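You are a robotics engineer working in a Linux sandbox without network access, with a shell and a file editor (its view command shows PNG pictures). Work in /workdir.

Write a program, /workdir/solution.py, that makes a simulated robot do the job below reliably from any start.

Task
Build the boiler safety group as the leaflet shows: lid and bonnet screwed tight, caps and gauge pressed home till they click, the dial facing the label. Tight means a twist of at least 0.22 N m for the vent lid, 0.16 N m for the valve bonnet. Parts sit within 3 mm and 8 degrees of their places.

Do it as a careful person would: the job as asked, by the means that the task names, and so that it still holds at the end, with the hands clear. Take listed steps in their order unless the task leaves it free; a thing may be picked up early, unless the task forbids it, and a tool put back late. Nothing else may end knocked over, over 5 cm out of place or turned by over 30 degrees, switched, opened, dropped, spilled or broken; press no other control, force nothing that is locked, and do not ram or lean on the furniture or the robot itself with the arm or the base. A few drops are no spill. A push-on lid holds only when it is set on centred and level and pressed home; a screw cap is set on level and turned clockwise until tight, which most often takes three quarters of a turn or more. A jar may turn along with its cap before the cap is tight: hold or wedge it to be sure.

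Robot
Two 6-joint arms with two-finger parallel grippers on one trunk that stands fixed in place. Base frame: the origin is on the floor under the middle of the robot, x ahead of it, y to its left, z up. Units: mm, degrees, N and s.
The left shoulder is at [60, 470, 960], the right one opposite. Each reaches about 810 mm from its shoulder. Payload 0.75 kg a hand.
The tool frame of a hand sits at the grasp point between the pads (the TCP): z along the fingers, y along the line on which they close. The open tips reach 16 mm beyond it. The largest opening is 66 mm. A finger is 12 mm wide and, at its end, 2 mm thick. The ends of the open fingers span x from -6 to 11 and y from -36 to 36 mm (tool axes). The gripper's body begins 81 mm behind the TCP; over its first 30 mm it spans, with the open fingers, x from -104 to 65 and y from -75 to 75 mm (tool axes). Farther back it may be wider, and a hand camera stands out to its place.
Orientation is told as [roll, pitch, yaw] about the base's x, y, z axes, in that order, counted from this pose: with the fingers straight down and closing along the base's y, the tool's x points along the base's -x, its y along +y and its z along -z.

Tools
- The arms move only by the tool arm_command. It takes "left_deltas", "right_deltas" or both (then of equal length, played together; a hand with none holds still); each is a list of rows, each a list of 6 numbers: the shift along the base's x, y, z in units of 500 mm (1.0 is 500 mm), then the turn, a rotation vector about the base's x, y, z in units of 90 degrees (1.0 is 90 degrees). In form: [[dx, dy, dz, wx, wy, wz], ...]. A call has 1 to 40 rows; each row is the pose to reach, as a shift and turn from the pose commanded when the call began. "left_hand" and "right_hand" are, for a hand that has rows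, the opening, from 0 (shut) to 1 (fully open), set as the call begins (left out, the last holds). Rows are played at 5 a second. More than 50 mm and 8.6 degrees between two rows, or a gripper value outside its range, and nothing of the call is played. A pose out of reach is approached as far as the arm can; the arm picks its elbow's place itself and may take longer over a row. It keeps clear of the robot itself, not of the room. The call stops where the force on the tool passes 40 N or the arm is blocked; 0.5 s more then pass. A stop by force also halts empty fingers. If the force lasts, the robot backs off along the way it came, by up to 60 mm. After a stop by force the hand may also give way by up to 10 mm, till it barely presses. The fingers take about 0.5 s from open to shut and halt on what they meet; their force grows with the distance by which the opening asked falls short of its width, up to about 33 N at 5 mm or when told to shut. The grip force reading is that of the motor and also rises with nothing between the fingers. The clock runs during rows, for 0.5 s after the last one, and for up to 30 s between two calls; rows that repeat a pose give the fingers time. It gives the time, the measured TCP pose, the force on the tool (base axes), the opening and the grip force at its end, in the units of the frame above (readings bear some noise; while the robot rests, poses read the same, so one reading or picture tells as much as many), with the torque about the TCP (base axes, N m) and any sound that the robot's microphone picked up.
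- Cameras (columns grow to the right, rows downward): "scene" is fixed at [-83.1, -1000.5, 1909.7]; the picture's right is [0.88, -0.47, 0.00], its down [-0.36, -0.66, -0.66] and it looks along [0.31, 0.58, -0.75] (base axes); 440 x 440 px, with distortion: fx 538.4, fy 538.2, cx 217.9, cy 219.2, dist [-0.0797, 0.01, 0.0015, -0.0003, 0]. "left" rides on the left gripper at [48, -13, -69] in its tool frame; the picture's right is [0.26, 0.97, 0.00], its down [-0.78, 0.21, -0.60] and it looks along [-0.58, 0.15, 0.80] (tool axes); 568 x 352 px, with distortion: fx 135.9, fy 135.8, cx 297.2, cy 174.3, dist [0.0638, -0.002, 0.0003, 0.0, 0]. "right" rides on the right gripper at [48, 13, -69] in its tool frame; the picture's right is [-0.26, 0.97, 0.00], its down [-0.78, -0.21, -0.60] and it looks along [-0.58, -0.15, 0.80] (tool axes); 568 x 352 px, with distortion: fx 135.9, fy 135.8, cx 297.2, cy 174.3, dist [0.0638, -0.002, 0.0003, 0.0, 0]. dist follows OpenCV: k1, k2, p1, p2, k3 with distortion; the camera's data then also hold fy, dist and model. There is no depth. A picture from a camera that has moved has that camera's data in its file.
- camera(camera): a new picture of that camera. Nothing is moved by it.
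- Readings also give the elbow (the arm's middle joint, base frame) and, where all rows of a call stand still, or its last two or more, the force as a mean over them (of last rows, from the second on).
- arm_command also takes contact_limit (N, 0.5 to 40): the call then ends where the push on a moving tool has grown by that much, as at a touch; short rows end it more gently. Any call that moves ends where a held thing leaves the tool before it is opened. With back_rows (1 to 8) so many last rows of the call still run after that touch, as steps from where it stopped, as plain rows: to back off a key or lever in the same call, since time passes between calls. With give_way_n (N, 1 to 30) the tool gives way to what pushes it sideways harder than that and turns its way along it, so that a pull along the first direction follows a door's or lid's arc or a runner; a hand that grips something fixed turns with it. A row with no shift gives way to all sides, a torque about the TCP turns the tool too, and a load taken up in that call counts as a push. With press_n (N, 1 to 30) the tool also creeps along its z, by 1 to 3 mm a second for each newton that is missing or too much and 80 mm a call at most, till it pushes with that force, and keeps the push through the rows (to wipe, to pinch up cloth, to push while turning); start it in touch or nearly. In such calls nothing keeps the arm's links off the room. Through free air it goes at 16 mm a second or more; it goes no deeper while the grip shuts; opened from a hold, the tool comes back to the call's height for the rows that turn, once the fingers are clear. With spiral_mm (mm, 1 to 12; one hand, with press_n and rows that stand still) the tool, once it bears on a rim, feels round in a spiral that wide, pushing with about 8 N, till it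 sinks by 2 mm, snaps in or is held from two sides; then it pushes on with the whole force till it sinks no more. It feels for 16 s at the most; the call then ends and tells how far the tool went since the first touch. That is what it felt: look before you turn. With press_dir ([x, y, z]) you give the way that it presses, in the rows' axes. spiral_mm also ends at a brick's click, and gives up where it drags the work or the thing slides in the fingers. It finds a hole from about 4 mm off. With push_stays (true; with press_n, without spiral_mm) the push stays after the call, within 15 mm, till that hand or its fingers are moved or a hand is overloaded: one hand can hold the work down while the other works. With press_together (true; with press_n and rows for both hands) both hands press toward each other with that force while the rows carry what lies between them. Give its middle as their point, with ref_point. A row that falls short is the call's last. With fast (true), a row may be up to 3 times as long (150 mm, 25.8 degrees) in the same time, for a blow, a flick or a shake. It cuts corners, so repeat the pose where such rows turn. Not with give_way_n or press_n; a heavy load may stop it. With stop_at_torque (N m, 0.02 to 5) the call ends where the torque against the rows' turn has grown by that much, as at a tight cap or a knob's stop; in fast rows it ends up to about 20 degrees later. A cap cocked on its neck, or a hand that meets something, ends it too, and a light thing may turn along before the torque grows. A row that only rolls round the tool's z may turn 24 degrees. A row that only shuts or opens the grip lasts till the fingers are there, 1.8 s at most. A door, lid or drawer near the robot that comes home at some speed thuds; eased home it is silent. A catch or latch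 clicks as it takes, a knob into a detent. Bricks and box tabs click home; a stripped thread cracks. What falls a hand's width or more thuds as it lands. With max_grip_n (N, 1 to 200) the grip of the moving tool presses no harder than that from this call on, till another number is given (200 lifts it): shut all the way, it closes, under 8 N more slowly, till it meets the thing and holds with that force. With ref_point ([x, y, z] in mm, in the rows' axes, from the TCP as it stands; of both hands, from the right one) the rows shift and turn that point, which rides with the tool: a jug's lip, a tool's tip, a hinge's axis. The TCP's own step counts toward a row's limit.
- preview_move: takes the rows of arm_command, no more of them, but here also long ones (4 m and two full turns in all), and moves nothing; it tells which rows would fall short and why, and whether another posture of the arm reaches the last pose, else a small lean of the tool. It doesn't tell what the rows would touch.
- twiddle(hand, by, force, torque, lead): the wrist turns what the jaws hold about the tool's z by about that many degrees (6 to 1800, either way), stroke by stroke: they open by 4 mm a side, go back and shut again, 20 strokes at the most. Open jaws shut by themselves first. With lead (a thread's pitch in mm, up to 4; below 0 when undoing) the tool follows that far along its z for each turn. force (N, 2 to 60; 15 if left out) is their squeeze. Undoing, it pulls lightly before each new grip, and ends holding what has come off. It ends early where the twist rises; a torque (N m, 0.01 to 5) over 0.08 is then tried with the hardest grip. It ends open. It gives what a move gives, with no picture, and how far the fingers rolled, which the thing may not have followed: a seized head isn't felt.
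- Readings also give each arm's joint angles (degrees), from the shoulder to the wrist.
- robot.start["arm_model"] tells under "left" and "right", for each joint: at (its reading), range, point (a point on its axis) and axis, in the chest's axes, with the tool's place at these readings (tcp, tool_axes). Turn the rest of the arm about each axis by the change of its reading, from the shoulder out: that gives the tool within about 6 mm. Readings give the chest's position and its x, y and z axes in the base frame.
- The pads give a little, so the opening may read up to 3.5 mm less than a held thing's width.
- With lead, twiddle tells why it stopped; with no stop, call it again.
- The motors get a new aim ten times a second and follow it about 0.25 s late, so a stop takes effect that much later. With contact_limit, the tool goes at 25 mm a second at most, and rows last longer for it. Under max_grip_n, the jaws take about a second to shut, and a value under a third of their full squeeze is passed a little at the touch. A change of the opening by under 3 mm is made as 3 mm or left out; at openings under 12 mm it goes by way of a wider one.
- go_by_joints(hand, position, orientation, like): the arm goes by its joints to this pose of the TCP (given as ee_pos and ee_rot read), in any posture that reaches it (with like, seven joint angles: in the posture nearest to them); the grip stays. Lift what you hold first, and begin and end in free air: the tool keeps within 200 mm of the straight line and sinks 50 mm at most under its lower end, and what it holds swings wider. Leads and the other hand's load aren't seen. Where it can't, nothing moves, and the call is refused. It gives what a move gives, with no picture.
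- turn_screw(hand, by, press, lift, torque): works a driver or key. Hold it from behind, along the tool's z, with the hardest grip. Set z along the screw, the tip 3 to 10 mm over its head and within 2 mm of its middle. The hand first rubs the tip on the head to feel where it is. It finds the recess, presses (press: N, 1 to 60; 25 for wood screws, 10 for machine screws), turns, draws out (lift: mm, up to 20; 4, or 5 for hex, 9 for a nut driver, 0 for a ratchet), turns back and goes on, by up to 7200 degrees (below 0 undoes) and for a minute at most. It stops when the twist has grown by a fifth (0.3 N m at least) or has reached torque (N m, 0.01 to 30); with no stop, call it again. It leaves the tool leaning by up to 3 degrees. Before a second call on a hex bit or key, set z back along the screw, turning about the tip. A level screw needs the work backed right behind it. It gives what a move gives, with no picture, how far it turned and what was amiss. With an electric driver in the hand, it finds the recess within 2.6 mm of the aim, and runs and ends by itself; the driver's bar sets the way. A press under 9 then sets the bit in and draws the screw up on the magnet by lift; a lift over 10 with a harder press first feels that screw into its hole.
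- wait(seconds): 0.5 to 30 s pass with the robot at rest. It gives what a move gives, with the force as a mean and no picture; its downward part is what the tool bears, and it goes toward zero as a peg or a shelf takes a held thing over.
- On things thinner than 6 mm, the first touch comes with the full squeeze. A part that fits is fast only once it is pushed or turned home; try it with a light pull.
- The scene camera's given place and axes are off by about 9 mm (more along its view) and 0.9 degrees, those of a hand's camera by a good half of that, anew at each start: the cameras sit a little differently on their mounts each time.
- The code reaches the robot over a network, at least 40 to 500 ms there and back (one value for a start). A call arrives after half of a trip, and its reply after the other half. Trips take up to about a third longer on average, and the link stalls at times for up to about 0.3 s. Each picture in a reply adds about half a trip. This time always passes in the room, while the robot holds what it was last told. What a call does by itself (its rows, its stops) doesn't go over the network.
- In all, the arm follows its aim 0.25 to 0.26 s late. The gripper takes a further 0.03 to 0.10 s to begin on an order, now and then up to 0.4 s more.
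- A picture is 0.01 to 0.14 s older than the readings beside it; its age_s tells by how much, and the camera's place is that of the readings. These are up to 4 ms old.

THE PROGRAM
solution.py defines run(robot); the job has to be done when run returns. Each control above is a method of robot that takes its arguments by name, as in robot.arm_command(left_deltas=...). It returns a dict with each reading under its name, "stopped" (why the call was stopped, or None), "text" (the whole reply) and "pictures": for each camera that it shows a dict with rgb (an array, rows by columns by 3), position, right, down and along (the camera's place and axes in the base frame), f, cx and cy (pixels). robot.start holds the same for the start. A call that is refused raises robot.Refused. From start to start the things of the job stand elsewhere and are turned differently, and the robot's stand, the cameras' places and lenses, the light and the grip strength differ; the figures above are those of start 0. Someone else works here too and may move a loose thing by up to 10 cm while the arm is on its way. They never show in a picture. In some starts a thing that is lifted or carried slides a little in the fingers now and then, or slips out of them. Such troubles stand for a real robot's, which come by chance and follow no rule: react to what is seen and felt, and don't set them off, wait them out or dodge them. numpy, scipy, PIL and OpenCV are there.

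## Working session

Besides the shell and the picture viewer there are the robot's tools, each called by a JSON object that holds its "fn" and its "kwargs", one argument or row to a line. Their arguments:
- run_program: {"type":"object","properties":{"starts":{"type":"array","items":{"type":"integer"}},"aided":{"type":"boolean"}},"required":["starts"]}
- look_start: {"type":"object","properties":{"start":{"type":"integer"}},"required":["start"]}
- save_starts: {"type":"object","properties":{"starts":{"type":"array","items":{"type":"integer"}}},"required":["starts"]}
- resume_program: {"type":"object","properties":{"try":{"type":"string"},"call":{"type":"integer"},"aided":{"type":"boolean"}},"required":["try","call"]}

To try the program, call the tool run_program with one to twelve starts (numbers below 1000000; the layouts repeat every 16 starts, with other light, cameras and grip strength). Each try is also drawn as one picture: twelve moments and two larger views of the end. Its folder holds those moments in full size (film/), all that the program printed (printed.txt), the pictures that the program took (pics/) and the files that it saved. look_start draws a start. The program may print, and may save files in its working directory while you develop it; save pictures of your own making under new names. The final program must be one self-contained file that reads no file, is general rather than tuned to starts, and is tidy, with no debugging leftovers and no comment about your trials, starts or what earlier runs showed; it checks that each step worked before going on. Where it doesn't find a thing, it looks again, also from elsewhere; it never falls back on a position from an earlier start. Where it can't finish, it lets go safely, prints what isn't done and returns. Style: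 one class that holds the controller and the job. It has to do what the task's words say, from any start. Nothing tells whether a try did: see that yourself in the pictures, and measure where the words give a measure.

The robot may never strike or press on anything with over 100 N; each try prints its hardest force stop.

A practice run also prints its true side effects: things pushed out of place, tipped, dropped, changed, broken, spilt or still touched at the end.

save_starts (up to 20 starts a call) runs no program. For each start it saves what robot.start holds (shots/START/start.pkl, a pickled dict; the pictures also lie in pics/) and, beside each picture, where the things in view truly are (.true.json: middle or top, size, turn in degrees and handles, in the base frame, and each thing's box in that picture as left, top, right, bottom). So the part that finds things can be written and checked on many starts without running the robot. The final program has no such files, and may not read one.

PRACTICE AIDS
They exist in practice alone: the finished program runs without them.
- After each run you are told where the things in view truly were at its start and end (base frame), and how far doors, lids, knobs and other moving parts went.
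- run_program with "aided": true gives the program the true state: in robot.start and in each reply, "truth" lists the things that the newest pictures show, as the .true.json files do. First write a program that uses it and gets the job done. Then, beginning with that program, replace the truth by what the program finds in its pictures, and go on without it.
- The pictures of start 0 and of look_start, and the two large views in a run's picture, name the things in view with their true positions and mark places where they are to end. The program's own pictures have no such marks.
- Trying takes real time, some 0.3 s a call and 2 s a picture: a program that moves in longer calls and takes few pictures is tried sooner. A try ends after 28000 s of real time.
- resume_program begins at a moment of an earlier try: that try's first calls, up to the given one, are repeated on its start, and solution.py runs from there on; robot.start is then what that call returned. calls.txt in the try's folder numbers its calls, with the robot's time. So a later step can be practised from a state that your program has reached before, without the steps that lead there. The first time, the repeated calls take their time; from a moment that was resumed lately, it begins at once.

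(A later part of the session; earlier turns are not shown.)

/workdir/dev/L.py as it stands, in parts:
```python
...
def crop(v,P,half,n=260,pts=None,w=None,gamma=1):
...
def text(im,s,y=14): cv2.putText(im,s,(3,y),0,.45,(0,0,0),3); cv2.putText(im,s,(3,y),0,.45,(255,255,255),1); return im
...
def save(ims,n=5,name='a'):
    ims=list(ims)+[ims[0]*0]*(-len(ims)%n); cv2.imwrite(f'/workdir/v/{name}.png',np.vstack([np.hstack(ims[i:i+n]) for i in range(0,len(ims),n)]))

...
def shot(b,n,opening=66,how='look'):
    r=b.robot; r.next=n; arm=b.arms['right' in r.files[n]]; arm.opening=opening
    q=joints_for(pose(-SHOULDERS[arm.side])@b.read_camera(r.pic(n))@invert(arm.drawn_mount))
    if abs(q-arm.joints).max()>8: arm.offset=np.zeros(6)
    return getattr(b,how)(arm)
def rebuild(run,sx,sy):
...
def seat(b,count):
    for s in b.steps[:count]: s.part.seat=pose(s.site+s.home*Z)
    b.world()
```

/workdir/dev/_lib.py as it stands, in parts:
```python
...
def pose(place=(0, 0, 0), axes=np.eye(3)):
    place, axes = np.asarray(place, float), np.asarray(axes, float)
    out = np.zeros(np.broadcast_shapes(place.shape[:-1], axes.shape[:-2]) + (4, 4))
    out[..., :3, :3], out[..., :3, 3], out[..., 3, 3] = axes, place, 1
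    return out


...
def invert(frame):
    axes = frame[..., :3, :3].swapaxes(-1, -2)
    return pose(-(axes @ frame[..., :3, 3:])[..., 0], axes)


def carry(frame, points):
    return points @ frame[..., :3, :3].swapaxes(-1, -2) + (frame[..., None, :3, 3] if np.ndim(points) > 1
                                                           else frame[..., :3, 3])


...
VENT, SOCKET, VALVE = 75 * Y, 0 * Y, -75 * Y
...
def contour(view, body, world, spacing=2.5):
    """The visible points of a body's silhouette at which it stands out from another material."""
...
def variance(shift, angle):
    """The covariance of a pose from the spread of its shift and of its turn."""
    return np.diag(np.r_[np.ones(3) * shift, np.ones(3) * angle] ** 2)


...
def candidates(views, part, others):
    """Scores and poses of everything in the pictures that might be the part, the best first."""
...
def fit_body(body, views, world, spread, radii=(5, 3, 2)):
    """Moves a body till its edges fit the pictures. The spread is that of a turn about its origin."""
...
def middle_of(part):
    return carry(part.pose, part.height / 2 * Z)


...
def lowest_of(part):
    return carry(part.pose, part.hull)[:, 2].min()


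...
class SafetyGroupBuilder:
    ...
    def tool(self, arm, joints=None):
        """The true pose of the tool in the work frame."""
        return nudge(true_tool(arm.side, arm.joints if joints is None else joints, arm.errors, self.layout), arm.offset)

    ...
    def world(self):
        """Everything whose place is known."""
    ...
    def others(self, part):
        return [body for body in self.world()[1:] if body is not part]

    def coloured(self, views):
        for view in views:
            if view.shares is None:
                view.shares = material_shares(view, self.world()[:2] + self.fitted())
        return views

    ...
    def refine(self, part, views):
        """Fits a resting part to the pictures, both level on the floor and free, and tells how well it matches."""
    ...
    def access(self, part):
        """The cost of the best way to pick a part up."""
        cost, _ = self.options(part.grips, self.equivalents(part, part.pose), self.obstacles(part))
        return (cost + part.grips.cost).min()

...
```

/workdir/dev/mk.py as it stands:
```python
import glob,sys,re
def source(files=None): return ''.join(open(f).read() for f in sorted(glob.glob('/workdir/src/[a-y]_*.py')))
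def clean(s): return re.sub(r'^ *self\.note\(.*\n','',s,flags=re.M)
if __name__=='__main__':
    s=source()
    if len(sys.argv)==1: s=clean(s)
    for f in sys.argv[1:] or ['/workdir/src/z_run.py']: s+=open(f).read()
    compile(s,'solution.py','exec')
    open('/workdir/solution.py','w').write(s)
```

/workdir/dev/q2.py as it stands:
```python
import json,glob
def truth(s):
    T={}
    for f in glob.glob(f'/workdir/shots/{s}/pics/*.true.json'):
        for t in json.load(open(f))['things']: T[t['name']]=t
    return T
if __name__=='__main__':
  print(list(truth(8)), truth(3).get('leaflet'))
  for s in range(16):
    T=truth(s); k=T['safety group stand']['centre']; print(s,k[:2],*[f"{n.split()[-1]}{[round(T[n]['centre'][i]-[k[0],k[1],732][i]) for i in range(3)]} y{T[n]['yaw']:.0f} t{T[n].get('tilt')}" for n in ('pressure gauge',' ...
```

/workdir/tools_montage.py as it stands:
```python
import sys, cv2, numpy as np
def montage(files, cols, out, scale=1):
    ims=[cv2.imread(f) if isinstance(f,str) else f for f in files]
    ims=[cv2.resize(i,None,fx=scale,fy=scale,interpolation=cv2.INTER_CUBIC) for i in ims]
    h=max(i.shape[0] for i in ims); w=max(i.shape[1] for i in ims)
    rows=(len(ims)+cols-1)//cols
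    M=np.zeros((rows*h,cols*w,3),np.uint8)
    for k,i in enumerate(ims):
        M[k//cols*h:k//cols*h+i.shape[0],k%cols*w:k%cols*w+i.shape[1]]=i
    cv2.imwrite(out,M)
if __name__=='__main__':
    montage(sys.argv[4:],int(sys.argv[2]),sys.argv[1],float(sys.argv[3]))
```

View /workdir/v/a.png

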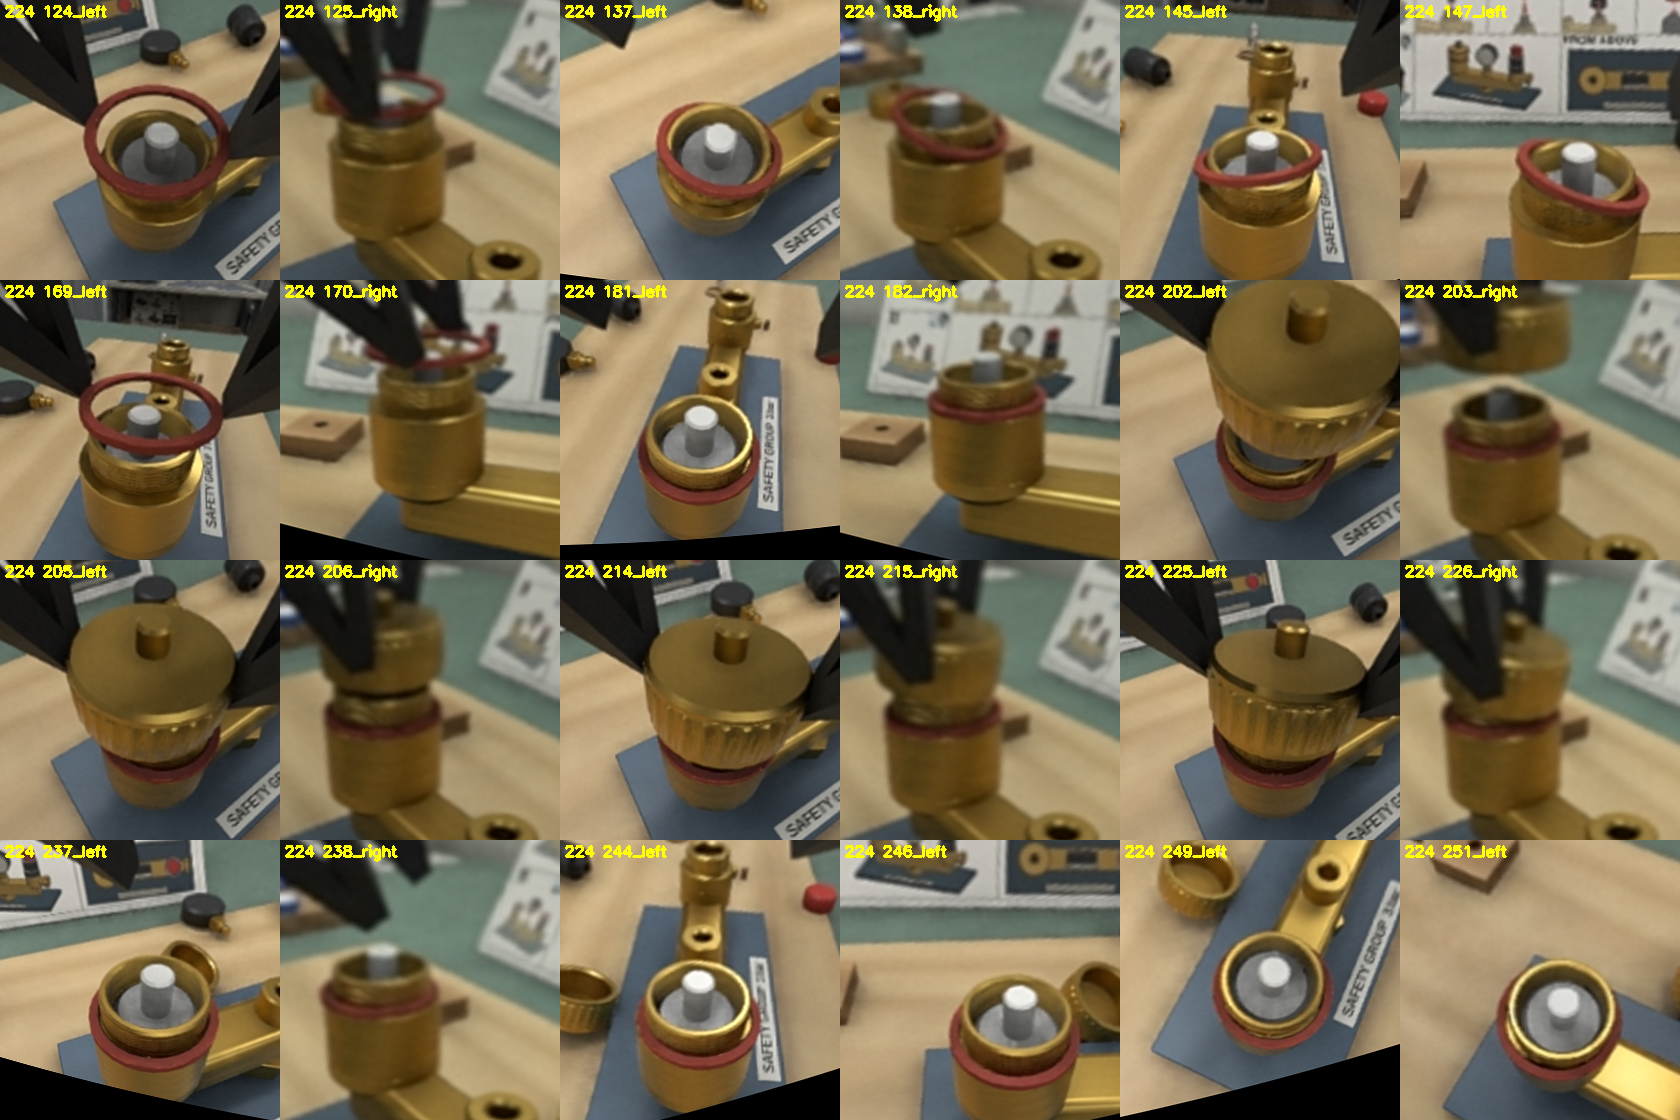

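```bash
cd /workdir/dev; cat > z30.py <<'E'
from L import *
b=rebuild('058_start224',473,-30); seat(b,2); g=b.parts['vent lid']; ims=[]
for ns in ((202,203),(205,206),(214,215),(225,226)):
    V=[shot(b,ns[0],49),shot(b,ns[1])]; tool=b.tool(b.arms[0]); best=[]
    for dx in (-4,0,4):
      for dz in (-4,0,4):
        g.pose=pose(tool[:3,3]+[dx+3,3,dz-18]); f=fit_body(g,V,b.world(),variance(4,8),(12,8,6,4,3,2,2)); best.append((f.support,f.pose))
    s,g.pose=max(best,key=lambda p:p[0]); print(ns,round(s,2),'foot',g.pose[:3,3]-VENT,'axis',g.pose[:3,2],'tool',tool[:3,3]-VENT,tool[:3,2],'waist in tool',carry(invert(tool)@g.pose,13*Z))
    ims+=[text(crop(v,[0,75,110],50,380,contour(v,g,b.world(),2).point),str(n)) for v,n in zip(V,ns)]
V=b.coloured([shot(b,n) for n in (254,256,258)]); g.pose=None; found=[]
for s,g.pose in candidates(V,g,b.others(g))[:4]:
    sc=b.refine(g,V); found.append((sc,g.pose)); print(round(s,2),round(sc,2),middle_of(g),g.pose[:3,2],lowest_of(g))
g.pose=max(found,key=lambda p:p[0])[1]; print('access',b.access(g))
ims+=[crop(v,middle_of(g),50,380,contour(v,g,b.world(),2).point) for v in V]
save(ims,4); pickle.dump(g.pose,open('lid.pkl','wb'))
E
timeout 500 python z30.py
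```

```text
(202, 203) 0.84 foot [ -0.48  -4.29 124.68] axis [0.02 0.01 1.  ] tool [ -0.56  -4.29 147.64] [ 0.16 -0.2  -0.97] waist in tool [2.5  0.35 9.64]
(205, 206) 0.79 foot [  2.7    3.98 107.65] axis [0.02 0.   1.  ] tool [  2.59   3.71 130.45] [ 0.17 -0.19 -0.97] waist in tool [2.52 0.39 9.48]
(214, 215) 0.82 foot [ -1.68   1.44 105.09] axis [ 0.09 -0.08  0.99] tool [ -0.67  -0.19 127.62] [ 0.17 -0.18 -0.97] waist in tool [2.72 0.35 9.24]
(225, 226) 0.79 foot [ -0.4    0.42 100.92] axis [ 0.15 -0.19  0.97] tool [  1.47  -2.39 121.58] [ 0.22 -0.24 -0.94] waist in tool [2.87 0.19 7.53]
0.78 0.75 [81.71  9.43 16.08] [ 0.29  0.34 -0.9 ] -0.007153932706959409
0.77 0.75 [81.64  9.44 16.09] [ 0.28  0.34 -0.9 ] 0.04186882066992226
0.76 0.76 [81.84  9.37 16.05] [ 0.31  0.33 -0.89] -0.08105601046898059
0.68 0.62 [73.58  4.28 25.96] [-0.83 -0.37  0.42] -3.5106817994336126
access 20.13823384086669
```

View /workdir/v/a.png

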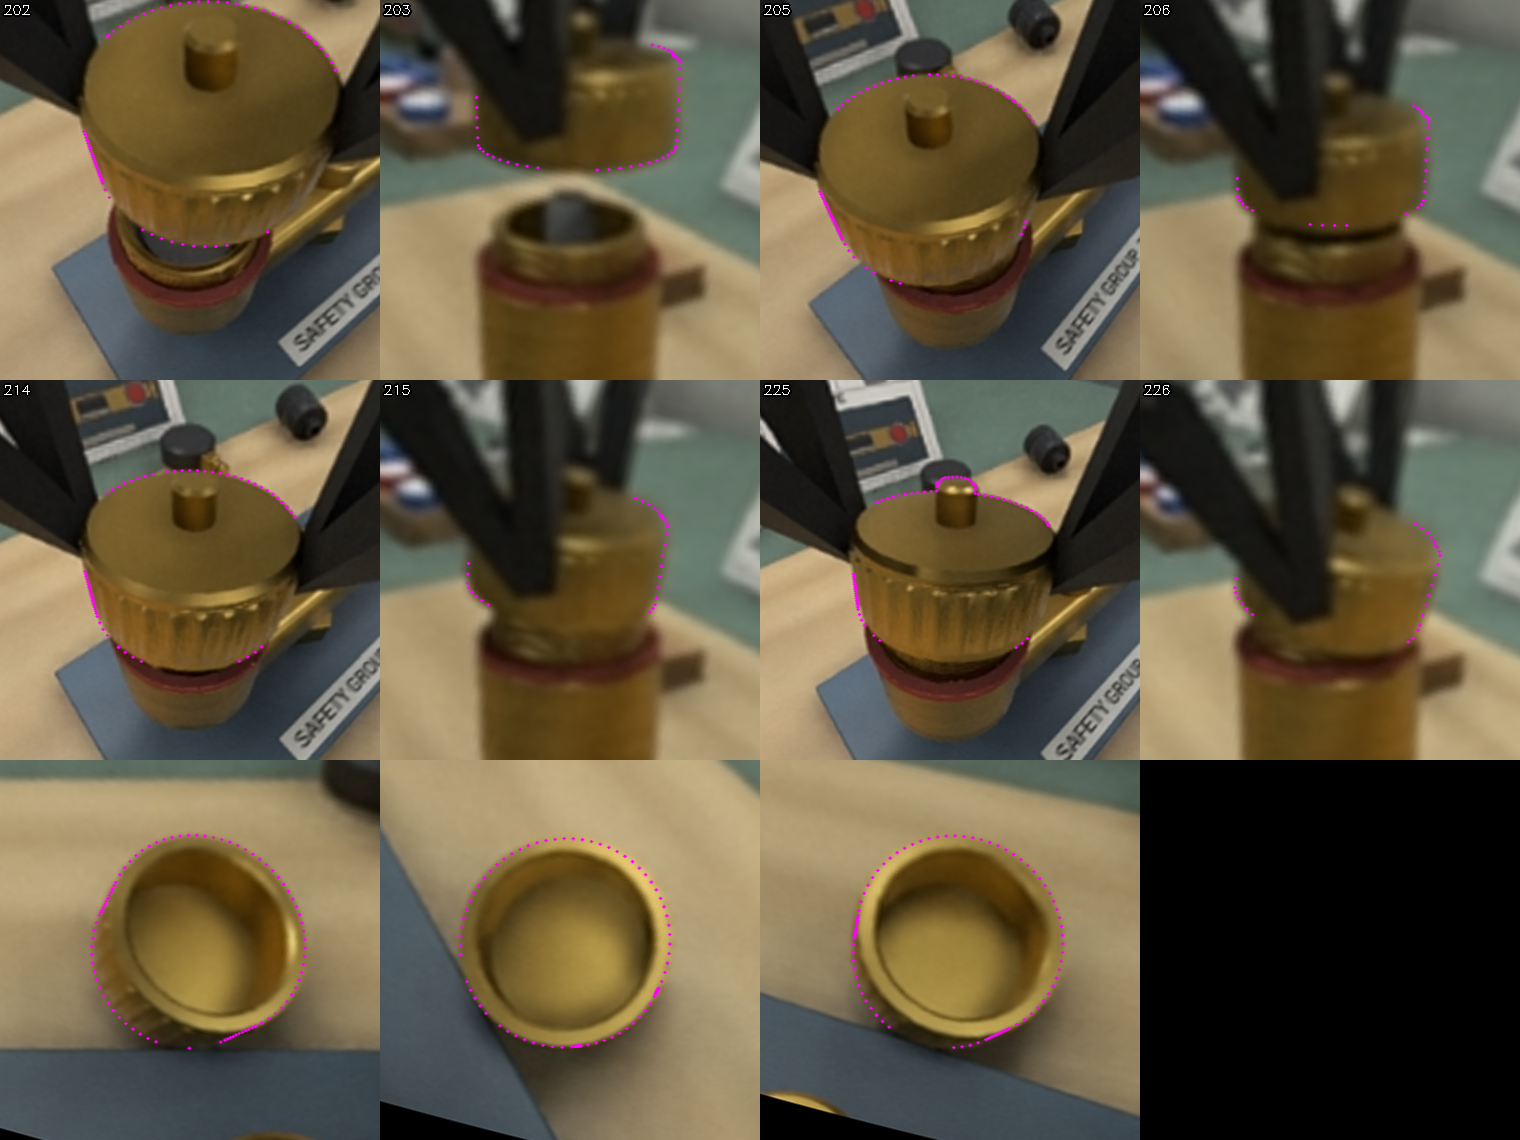

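```bash
cd /workdir/dev; cat > z31.py <<'E'
import glob,re,collections
S=collections.defaultdict(list)
for f in sorted(glob.glob('/workdir/runs/0[34]*/notes.txt')):
    if int(f.split('/')[3][:3])<35: continue
    cur=None
    for l in open(f):
        w=l.split()
        if w[2]=='take': cur=[w[3],0,0]; S[w[3]].append(cur)
        if w[2]=='aimed' and cur: cur[1]+=1
        if w[2]=='spiral' and cur: cur[2]+=1
for k,v in S.items(): print(k,''.join(str(min(c[1],9)) for c in v if c[1]))
E
python z31.py; grep -h "aimed lid\|lower lid\|spiral lid" ../runs/039*/notes.txt ../runs/041*/notes.txt | cut -c1-150 | head -60
```

```text
float 33111217511222222311121
washer 111211111111111122221121132111121113121111111
lid 1381421541111111111221
cap 14121111222224416111121111111112222122122
spindle 116111111121212116141
spring 11111121212112311111
collar 11111112114211211111
bonnet 22111111321112222111
gauge 1919192561192121111111123211222212212
143 301 aimed lid [-0.4 0.4 104.2] 95  |T [-1.0 75.0 120.0] err [0.3 0.3 0.0] foot 104.0 tilt 0/1
146 305 misaimed lid [2.0 2.7 105.7]  |T [1.0 77.0 121.0] err [0.8 0.6 0.6] foot 105.0 tilt 0/1
147 307 lower lid 93.5 [4.3 -2.9 100.0] [1.0 0.0 8.0]  |T [5.0 75.0 116.0] err [0.7 -0.4 -0.2] foot 99.0 tilt 2/1
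148 313 spiral lid [0.0 -2.9 94.7] [-1.0 2.0 4.0]  |T [0.0 75.0 111.0] err [1.3 -0.4 -0.5] foot 95.0 tilt 0/1 stopped in row 3 (left hand): it sank an
172 317 aimed lid [0.3 0.2 106.2] 95  |T [1.0 75.0 121.0] err [-1.1 0.6 1.1] foot 105.0 tilt 1/0
174 319 misaimed lid [2.5 -0.5 105.2]  |T [3.0 74.0 121.0] err [-0.9 1.0 0.2] foot 104.0 tilt 1/0
175 321 lower lid 93.5 [4.0 -1.5 98.8] [-0.0 1.0 8.0]  |T [8.0 72.0 115.0] err [-1.6 1.3 -0.4] foot 95.0 tilt 8/1
176 338 spiral lid [-1.8 0.3 94.8] [5.0 -7.0 1.0]  |T [1.0 74.0 113.0] err [-0.2 1.0 -2.2] foot 94.0 tilt 6/0
181 376 aimed lid [-0.5 0.1 106.1] 95  |T [0.0 75.0 121.0] err [-1.0 0.1 1.1] foot 105.0 tilt 0/0
183 379 misaimed lid [2.4 2.7 105.8]  |T [3.0 77.0 121.0] err [-1.1 0.7 0.8] foot 105.0 tilt 0/0
184 381 lower lid 93.5 [2.6 0.8 100.4] [-2.0 -1.0 6.0]  |T [6.0 78.0 116.0] err [-2.0 0.1 0.3] foot 96.0 tilt 7/1
185 394 spiral lid [-2.2 -1.6 95.8] [-1.0 2.0 1.0]  |T [0.0 75.0 111.0] err [-1.0 0.7 0.3] foot 95.0 tilt 0/2 stopped in row 3 (left hand): it sank an
171 369 aimed lid [-0.1 0.3 105.9] 95  |T [1.0 75.0 120.0] err [-1.7 0.7 1.9] foot 104.0 tilt 1/0
173 371 misaimed lid [-2.9 -1.3 104.1]  |T [-2.0 74.0 119.0] err [-1.5 0.0 1.1] foot 102.0 tilt 1/0
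174 373 lower lid 93.5 [1.4 2.1 97.2] [-3.0 3.0 4.0]  |T [0.0 75.0 111.0] err [-1.7 0.9 2.2] foot 95.0 tilt 0/0
175 374 lower lid 93 [1.4 1.8 96.8] [-5.0 7.0 4.0]  |T [0.0 75.0 111.0] err [-1.7 0.6 1.8] foot 95.0 tilt 0/0
170 340 aimed lid [-0.1 0.1 104.8] 95  |T [-1.0 76.0 120.0] err [1.1 -0.0 0.7] foot 104.0 tilt 1/1
174 344 misaimed lid [-3.7 3.2 103.7]  |T [-5.0 79.0 119.0] err [1.6 0.1 0.6] foot 103.0 tilt 0/1
175 346 lower lid 93.5 [1.5 -1.6 101.2] [-6.0 3.0 2.0]  |T [-2.0 76.0 117.0] err [1.5 0.2 0.1] foot 101.0 tilt 1/1
176 350 spiral lid [3.3 -3.3 95.9] [-1.0 1.0 1.0]  |T [0.0 75.0 111.0] err [1.3 -0.4 0.7] foot 95.0 tilt 0/1 stopped in row 3 (left hand): it sank and
184 339 aimed lid [1.5 1.3 106.1] 95  |T [2.0 75.0 121.0] err [-0.3 1.5 1.1] foot 105.0 tilt 0/0
187 342 misaimed lid [0.4 -3.1 106.3]  |T [1.0 71.0 121.0] err [-0.5 1.0 1.3] foot 105.0 tilt 0/0
188 344 lower lid 93.5 [1.9 -0.5 101.7] [-2.0 2.0 8.0]  |T [2.0 70.0 117.0] err [-0.2 1.7 0.5] foot 101.0 tilt 0/1
189 362 spiral lid [-0.9 4.1 95.7] [-3.0 3.0 2.0]  |T [0.0 75.0 111.0] err [-1.0 1.4 0.5] foot 95.0 tilt 0/1 stopped in row 3 (left hand): it sank and
152 297 aimed lid [0.6 -0.1 106.2] 95  |T [1.0 74.0 122.0] err [-0.7 0.8 0.0] foot 105.0 tilt 1/1
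153 299 lower lid 93.5 [0.2 0.1 95.9] [-4.0 5.0 11.0]  |T [0.0 75.0 111.0] err [-0.3 -0.1 0.8] foot 95.0 tilt 0/1
154 300 lower lid 93 [0.2 0.1 96.0] [-6.0 5.0 8.0]  |T [0.0 75.0 111.0] err [-0.2 -0.1 0.9] foot 95.0 tilt 0/0
122 242 aimed lid [0.3 -0.8 105.6] 95  |T [1.0 74.0 121.0] err [-0.9 0.2 0.4] foot 105.0 tilt 0/1
123 244 lower lid 93.5 [-0.5 -0.2 96.0] [-5.0 4.0 8.0]  |T [0.0 75.0 111.0] err [-0.5 -0.2 1.0] foot 95.0 tilt 0/0
124 245 lower lid 93 [-0.2 -0.1 96.3] [-6.0 5.0 7.0]  |T [0.0 75.0 111.0] err [-0.2 -0.1 1.2] foot 95.0 tilt 0/0
129 280 aimed lid [-0.6 -0.4 105.0] 95  |T [-1.0 75.0 120.0] err [0.5 -0.5 0.9] foot 103.0 tilt 0/1
130 282 lower lid 93.5 [1.3 -0.8 96.4] [-9.0 6.0 12.0]  |T [0.0 75.0 111.0] err [1.3 -0.7 1.4] foot 95.0 tilt 0/0
131 284 lower lid 93 [1.1 -0.8 96.3] [-8.0 7.0 11.0]  |T [0.0 75.0 111.0] err [1.2 -0.8 1.2] foot 95.0 tilt 0/0
161 277 aimed lid [-1.4 0.8 104.0] 95  |T [-1.0 75.0 119.0] err [0.3 1.4 0.9] foot 103.0 tilt 0/0
162 279 lower lid 93.5 [1.2 -1.7 100.7] [-10.0 5.0 7.0]  |T [2.0 73.0 116.0] err [0.0 1.1 0.5] foot 98.0 tilt 3/1
167 283 aimed lid [0.3 0.2 104.4] 95  |T [1.0 74.0 119.0] err [0.2 1.6 0.7] foot 101.0 tilt 3/3
168 285 lower lid 93.5 [-0.5 0.8 96.3] [-5.0 4.0 6.0]  |T [0.0 75.0 111.0] err [0.5 1.8 1.3] foot 95.0 tilt 0/0
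169 286 lower lid 93 [-0.5 0.6 96.0] [-8.0 7.0 7.0]  |T [0.0 75.0 111.0] err [0.5 1.6 1.0] foot 95.0 tilt 0/0
133 267 aimed lid [-1.5 0.0 107.2] 95  |T [-1.0 74.0 123.0] err [-0.4 1.3 0.1] foot 106.0 tilt 0/1
134 270 lower lid 93.5 [3.2 -3.9 100.5] [-2.0 2.0 5.0]  |T [3.0 70.0 116.0] err [0.1 1.6 0.3] foot 98.0 tilt 4/1
137 271 aimed lid [0.5 -0.5 105.2] 95  |T [1.0 73.0 121.0] err [0.2 1.6 -0.5] foot 102.0 tilt 5/4
138 275 lower lid 93.5 [1.7 -2.8 100.9] [5.0 -5.0 -2.0]  |T [2.0 71.0 117.0] err [-0.1 2.0 -0.2] foot 100.0 tilt 1/0
139 285 spiral lid [6.4 -4.1 94.5] [-0.0 1.0 3.0]  |T [7.0 70.0 112.0] err [-0.6 1.9 -1.9] foot 88.0 tilt 17/2 stopped in row 3 (left hand): it sank a
173 345 aimed lid [-0.1 -0.2 106.9] 95  |T [0.0 74.0 123.0] err [-0.3 0.7 -0.4] foot 107.0 tilt 1/1
174 347 lower lid 93.5 [-0.2 0.6 95.0] [-8.0 7.0 3.0]  |T [0.0 75.0 111.0] err [-0.2 0.4 -0.1] foot 95.0 tilt 0/0
175 348 lower lid 93 [-0.2 0.7 94.9] [-4.0 5.0 4.0]  |T [0.0 75.0 111.0] err [-0.2 0.5 -0.1] foot 95.0 tilt 0/0
```

```bash
cd /workdir/dev; grep -h "aimed washer\|lower washer\|wiggled washer\|seat washer" ../runs/039*/notes.txt ../runs/041*/notes.txt ../runs/04[2-9]*/notes.txt | sed 's/([0-9. ]*) //g' | cut -c1-170 | head -80; grep -n "def joint_play" -A14 ../src/a_math.py
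```

```text
94 200 aimed washer [-1.2 0.2 103.6] 92  |T [-1.0 75.0 105.0] err [-0.2 0.2 0.1] foot 103.0 tilt 1/0
96 202 misaimed washer [1.0 2.8 104.6]  |T [1.0 77.0 106.0] err [-0.0 0.8 0.1] foot 104.0 tilt 1/0
97 204 lower washer 93.5 [0.2 -2.1 96.9] [1.0 -2.0 2.0]  |T [1.0 75.0 99.0] err [-0.1 0.8 -0.6] foot 89.0 tilt 15/0
98 206 lower washer 92 [-0.7 -2.1 95.6] [-2.0 0.0 4.0]  |T [0.0 75.0 97.0] err [0.1 0.8 0.1] foot 87.0 tilt 15/0
103 233 aimed washer [1.4 1.0 107.4] 92  |T [1.0 76.0 109.0] err [0.0 -0.1 -0.1] foot 107.0 tilt 0/0
107 237 misaimed washer [-2.7 -1.9 107.6]  |T [-3.0 73.0 109.0] err [0.0 0.1 0.1] foot 108.0 tilt 0/0
108 239 lower washer 93.5 [2.2 1.2 96.3] [1.0 -0.0 3.0]  |T [-1.0 77.0 99.0] err [-0.1 -0.4 -1.2] foot 91.0 tilt 11/0
109 241 lower washer 92 [2.4 0.8 93.9] [3.0 -2.0 2.0]  |T [-1.0 76.0 97.0] err [0.1 0.2 -1.6] foot 85.0 tilt 18/1
113 245 seat washer [0.3 -0.1 0.5 0.1 -0.1 -0.0]  |T [1.0 75.0 89.0] err [-1.0 -0.1 1.0] foot 88.0 tilt 0/0
105 205 aimed washer [-0.8 0.4 104.8] 92  |T [-2.0 74.0 106.0] err [1.2 1.2 0.3] foot 105.0 tilt 0/0
109 209 misaimed washer [2.1 1.5 106.8]  |T [2.0 76.0 108.0] err [0.2 0.2 0.3] foot 107.0 tilt 0/0
110 211 lower washer 93.5 [2.1 -2.2 97.4] [1.0 -0.0 7.0]  |T [3.0 75.0 101.0] err [0.9 -0.1 -2.1] foot 97.0 tilt 5/1
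111 213 lower washer 92 [1.6 -1.7 94.1] [-0.0 -1.0 5.0]  |T [3.0 75.0 100.0] err [0.4 0.4 -4.4] foot 93.0 tilt 10/0
115 216 seat washer [1.2 0.1 8.4 -0.9 19.5 -0.0]  |T [2.0 75.0 98.0] err [-0.2 -0.1 -0.2] foot 86.0 tilt 20/20
123 231 seat washer [1.3 0.0 8.8 -2.1 17.9 0.0]  |T [2.0 75.0 98.0] err [-0.6 0.5 0.2] foot 86.0 tilt 20/18
145 268 aimed washer [-0.2 0.3 104.3] 92  |T [-2.0 76.0 106.0] err [1.4 -0.2 -0.2] foot 104.0 tilt 1/1
146 269 lower washer 93.5 [1.4 -0.5 96.4] [1.0 -2.0 2.0]  |T [-1.0 75.0 98.0] err [2.0 -0.1 -0.1] foot 94.0 tilt 5/0
147 271 lower washer 92 [1.7 -0.1 94.3] [4.0 -2.0 2.0]  |T [0.0 76.0 96.0] err [1.4 -0.7 -0.2] foot 92.0 tilt 5/0
151 274 seat washer [-0.3 0.2 -0.6 -2.8 -0.4 -0.0]  |T [0.0 75.0 89.0] err [-0.7 0.6 -0.1] foot 88.0 tilt 0/3
108 242 aimed washer [-0.3 -0.1 105.8] 92  |T [0.0 75.0 107.0] err [-0.4 -0.4 0.3] foot 106.0 tilt 0/0
109 244 misaimed washer [2.0 -1.7 105.9]  |T [2.0 73.0 107.0] err [-0.1 0.1 0.4] foot 106.0 tilt 0/0
110 246 lower washer 93.5 [2.2 -0.3 96.3] [-1.0 1.0 5.0]  |T [5.0 73.0 98.0] err [-0.4 -0.2 -0.2] foot 83.0 tilt 24/0
111 248 lower washer 92 [3.2 -0.4 94.3] [-0.0 1.0 5.0]  |T [5.0 73.0 98.0] err [0.6 -0.3 -2.2] foot 82.0 tilt 25/1
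115 252 seat washer [1.4 -0.6 1.9 -0.3 1.8 -0.0]  |T [6.0 73.0 98.0] err [-4.6 1.1 -6.6] foot 82.0 tilt 25/2
123 269 seat washer [1.4 -0.6 11.1 -2.6 1.6 -0.1]  |T [6.0 73.0 98.0] err [-5.1 1.4 2.6] foot 82.0 tilt 25/3
142 307 aimed washer [0.3 -0.2 105.9] 92  |T [1.0 75.0 107.0] err [-1.2 -0.3 0.4] foot 105.0 tilt 1/1
143 309 lower washer 93.5 [1.0 -1.9 96.9] [-1.0 0.0 4.0]  |T [2.0 74.0 100.0] err [-1.6 -1.0 -1.6] foot 96.0 tilt 6/0
144 311 lower washer 92 [0.9 -1.9 95.5] [-2.0 1.0 6.0]  |T [2.0 74.0 100.0] err [-1.6 -1.0 -3.0] foot 94.0 tilt 7/0
153 324 aimed washer [1.4 -0.2 107.0] 92  |T [3.0 77.0 115.0] err [-2.1 -2.2 -6.5] foot 103.0 tilt 17/1
154 326 lower washer 93.5 [0.0 -1.5 94.3] [-0.0 -1.0 2.0]  |T [6.0 76.0 111.0] err [-6.4 -2.4 -15.2] foot 85.0 tilt 46/0
155 328 lower washer 92 [-0.2 -1.4 93.8] [-2.0 -1.0 3.0]  |T [9.0 76.0 113.0] err [-9.6 -2.4 -17.7] foot 84.0 tilt 56/0
159 332 seat washer [-1.0 0.1 0.3 -0.3 0.3 -0.0]  |T [-1.0 75.0 89.0] err [-0.5 0.1 0.8] foot 88.0 tilt 0/0
107 247 aimed washer [0.2 0.6 106.2] 92  |T [0.0 76.0 107.0] err [0.0 -0.1 0.7] foot 106.0 tilt 0/0
111 252 misaimed washer [2.6 -1.8 105.4]  |T [3.0 73.0 107.0] err [-0.6 0.5 -0.1] foot 105.0 tilt 1/0
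112 254 lower washer 93.5 [2.0 -1.7 96.8] [0.0 -1.0 5.0]  |T [4.0 72.0 98.0] err [-0.0 -0.4 0.3] foot 82.0 tilt 25/1
113 255 lower washer 92 [2.9 -2.3 95.9] [-0.0 -1.0 5.0]  |T [5.0 71.0 97.0] err [-0.1 -0.0 0.4] foot 80.0 tilt 28/1
120 273 aimed washer [-0.3 -0.2 105.3] 92  |T [3.0 72.0 112.0] err [-2.9 3.2 -5.3] foot 92.0 tilt 34/19
121 277 lower washer 93.5 [2.6 -2.1 93.0] [5.0 -5.0 -2.0]  |T [4.0 72.0 100.0] err [-1.3 1.7 -5.5] foot 91.0 tilt 15/0
122 278 lower washer 92 [2.7 -2.2 93.7] [5.0 -4.0 -2.0]  |T [4.0 71.0 101.0] err [-1.2 2.5 -5.8] foot 91.0 tilt 15/0
126 282 seat washer [0.5 0.6 11.2 3.6 5.4 -0.4]  |T [4.0 71.0 98.0] err [-3.3 5.2 2.7] foot 82.0 tilt 25/6
134 297 seat washer [0.4 0.3 9.5 3.6 6.5 0.1]  |T [4.0 71.0 98.0] err [-3.8 4.6 0.9] foot 82.0 tilt 25/7
152 333 seat washer [-0.7 -0.1 0.2 -0.0 0.2 0.0]  |T [-1.0 75.0 89.0] err [-0.2 0.3 0.7] foot 88.0 tilt 0/0
109 223 aimed washer [-0.9 -0.3 105.1] 92  |T [-1.0 75.0 106.0] err [0.5 0.1 0.6] foot 104.0 tilt 0/0
111 225 misaimed washer [-2.5 1.6 104.7]  |T [-3.0 77.0 105.0] err [0.8 -0.1 1.2] foot 104.0 tilt 1/0
112 227 lower washer 93.5 [1.1 -0.7 98.1] [3.0 -1.0 3.0]  |T [-2.0 76.0 100.0] err [0.7 -0.2 -0.4] foot 92.0 tilt 11/1
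121 245 aimed washer [-1.2 0.5 104.8] 92  |T [-2.0 76.0 106.0] err [0.9 0.6 0.3] foot 101.0 tilt 6/6
122 247 lower washer 93.5 [0.5 -0.1 96.3] [-2.0 2.0 0.0]  |T [-1.0 75.0 98.0] err [1.8 0.9 -0.2] foot 96.0 tilt 0/0
123 248 lower washer 92 [0.8 0.1 95.4] [0.0 1.0 3.0]  |T [0.0 76.0 97.0] err [1.0 0.1 -0.1] foot 95.0 tilt 0/0
129 271 seat washer [-0.4 0.4 0.4 -0.1 0.0 -0.0]  |T [0.0 75.0 89.0] err [-0.1 1.4 1.0] foot 88.0 tilt 0/0
104 211 aimed washer [1.1 -1.1 110.4] 92  |T [1.0 73.0 112.0] err [0.1 1.2 -0.1] foot 110.0 tilt 0/0
108 216 misaimed washer [-1.8 0.2 109.2]  |T [-1.0 74.0 110.0] err [-0.8 1.5 0.7] foot 109.0 tilt 0/0
109 218 lower washer 93.5 [1.8 -2.4 98.1] [1.0 -0.0 6.0]  |T [-1.0 72.0 101.0] err [-0.1 1.8 -1.4] foot 97.0 tilt 4/1
114 225 aimed washer [0.1 -0.4 105.7] 92  |T [-1.0 76.0 111.0] err [1.4 -1.1 -3.8] foot 99.0 tilt 18/1
115 228 lower washer 93.5 [0.5 0.3 97.6] [-3.0 2.0 1.0]  |T [-2.0 72.0 98.0] err [2.8 3.6 1.1] foot 83.0 tilt 23/0 stopped in row 6 (left hand): the held thing left the t
116 229 lower washer 92 [1.4 -0.8 98.3] [-12.0 9.0 -3.0]  |T [-2.0 72.0 98.0] err [3.7 2.5 1.8] foot 83.0 tilt 23/1
121 240 seat washer [-1.0 -2.8 7.4 15.8 -8.8 0.9]  |T [-2.0 71.0 98.0] err [1.0 1.1 -1.1] foot 84.0 tilt 21/18
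129 254 seat washer [-1.3 -2.9 8.4 15.8 -9.5 1.7]  |T [-2.0 71.0 98.0] err [0.6 0.8 -0.2] foot 84.0 tilt 21/18
152 290 aimed washer [-0.3 -0.3 105.3] 92  |T [0.0 74.0 107.0] err [-0.1 0.8 -0.2] foot 105.0 tilt 0/0
153 292 lower washer 93.5 [-0.0 1.1 91.9] [0.0 -0.0 2.0]  |T [0.0 75.0 94.0] err [0.2 1.2 -0.6] foot 89.0 tilt 7/0
154 294 lower washer 92 [-0.4 0.3 90.8] [-5.0 3.0 3.0]  |T [0.0 75.0 92.0] err [-0.2 0.4 0.3] foot 87.0 tilt 7/0
158 297 seat washer [-0.8 0.2 0.3 -0.2 0.5 -0.0]  |T [0.0 75.0 89.0] err [-0.6 0.3 0.8] foot 88.0 tilt 0/1
124 250 aimed washer [-0.4 -0.5 105.2] 92  |T [-2.0 75.0 106.0] err [1.2 -0.7 0.7] foot 104.0 tilt 179/1
125 251 lower washer 93.5 [1.8 -0.5 93.0] [-2.0 3.0 0.0]  |T [1.0 75.0 89.0] err [0.5 -0.7 5.6] foot 88.0 tilt 180/0 stopped in row 5 (left hand): the held thing left the
126 252 lower washer 92 [2.0 -0.5 93.2] [3.0 -3.0 -8.0]  |T [1.0 75.0 89.0] err [0.6 -0.7 5.7] foot 88.0 tilt 180/0
130 256 seat washer [0.4 -0.3 0.8 -0.3 0.9 -0.0]  |T [1.0 75.0 89.0] err [-0.9 -0.5 1.3] foot 88.0 tilt 180/1
98 184 aimed washer [1.1 1.0 106.9] 92  |T [1.0 75.0 109.0] err [0.2 1.0 -0.6] foot 106.0 tilt 1/1
99 186 lower washer 93.5 [1.4 -2.5 99.8] [0.0 1.0 2.0]  |T [1.0 72.0 101.0] err [0.4 0.5 0.3] foot 96.0 tilt 6/0
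106 192 aimed washer [-0.3 0.6 103.8] 92  |T [0.0 75.0 105.0] err [-0.2 0.6 0.3] foot 99.0 tilt 9/8
107 194 lower washer 93.5 [0.7 0.6 96.5] [6.0 -6.0 -3.0]  |T [0.0 75.0 98.0] err [0.6 0.7 0.0] foot 95.0 tilt 3/0
108 195 lower washer 92 [1.0 0.4 96.5] [-3.0 4.0 2.0]  |T [0.0 75.0 98.0] err [0.9 0.5 -0.0] foot 93.0 tilt 5/0
92 188 aimed washer [-0.1 0.7 105.1] 92  |T [0.0 75.0 107.0] err [-0.1 0.7 -0.4] foot 105.0 tilt 0/0
93 190 lower washer 93.5 [0.1 -0.4 92.9] [1.0 -0.0 2.0]  |T [0.0 74.0 95.0] err [0.1 0.6 -0.6] foot 92.0 tilt 2/0
94 191 lower washer 92 [-0.4 -0.3 91.2] [4.0 -5.0 -2.0]  |T [0.0 74.0 93.0] err [-0.3 0.7 -0.3] foot 91.0 tilt 2/0
98 194 seat washer [-0.2 -0.2 -0.4 -1.2 -0.5 -0.0]  |T [0.0 75.0 89.0] err [-0.2 -0.2 0.1] foot 88.0 tilt 0/1
99 224 aimed washer [0.0 -0.3 103.8] 92  |T [-1.0 75.0 105.0] err [1.0 -0.3 0.3] foot 103.0 tilt 1/1
100 226 lower washer 93.5 [-0.2 -0.4 93.7] [-1.0 1.0 1.0]  |T [-1.0 75.0 94.0] err [0.8 -0.4 1.2] foot 93.0 tilt 0/0
101 227 lower washer 92 [-0.1 0.0 92.5] [4.0 -2.0 3.0]  |T [-1.0 75.0 93.0] err [0.9 0.0 1.0] foot 92.0 tilt 0/0
105 231 seat washer [-0.2 0.1 0.3 -0.7 0.1 -0.0]  |T [-1.0 75.0 89.0] err [0.8 0.1 0.8] foot 88.0 tilt 0/1
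108 200 aimed washer [-1.8 1.5 104.8] 92  |T [-1.0 77.0 106.0] err [-0.2 -0.1 0.3] foot 104.0 tilt 1/1
109 202 lower washer 93.5 [0.4 -0.5 95.3] [-4.0 3.0 7.0]  |T [0.0 75.0 97.0] err [1.0 -0.1 -0.2] foot 88.0 tilt 15/0
156:def joint_play(q):
157-    """Degrees by which friction holds each moving joint behind its command."""
158-    return np.array([.13, .1, .25, .2, .25, .08]) + abs(joint_sag(q)) * [0, .62, 0, 0, 0, 0]
159-
160-
161-# An arm's errors: joint zeros (6), shoulder place and turn (6), link lengths (2), tool place and turn (6).
162-ARM_ERROR_SPREAD = np.array([1, .6, .6, 2.5, 1.8, 3, 5, 4, 2, .25, .25, .25, 1.2, 1.2, .7, .7, .7, .2, .2, .2])
163-
164-
165-def arm_frames(side, errors, layout):
166-    """The shoulder in the work frame and the true tool in the read one. The layout is the stand's x, y, z, yaw."""
167-    work = pose(layout[..., :3]) @ spin(2, layout[..., 3])
168-    return invert(work) @ nudge(pose(SHOULDERS[side]), errors[..., 6:12]), nudge(np.eye(4), errors[..., 14:])
169-
170-
```

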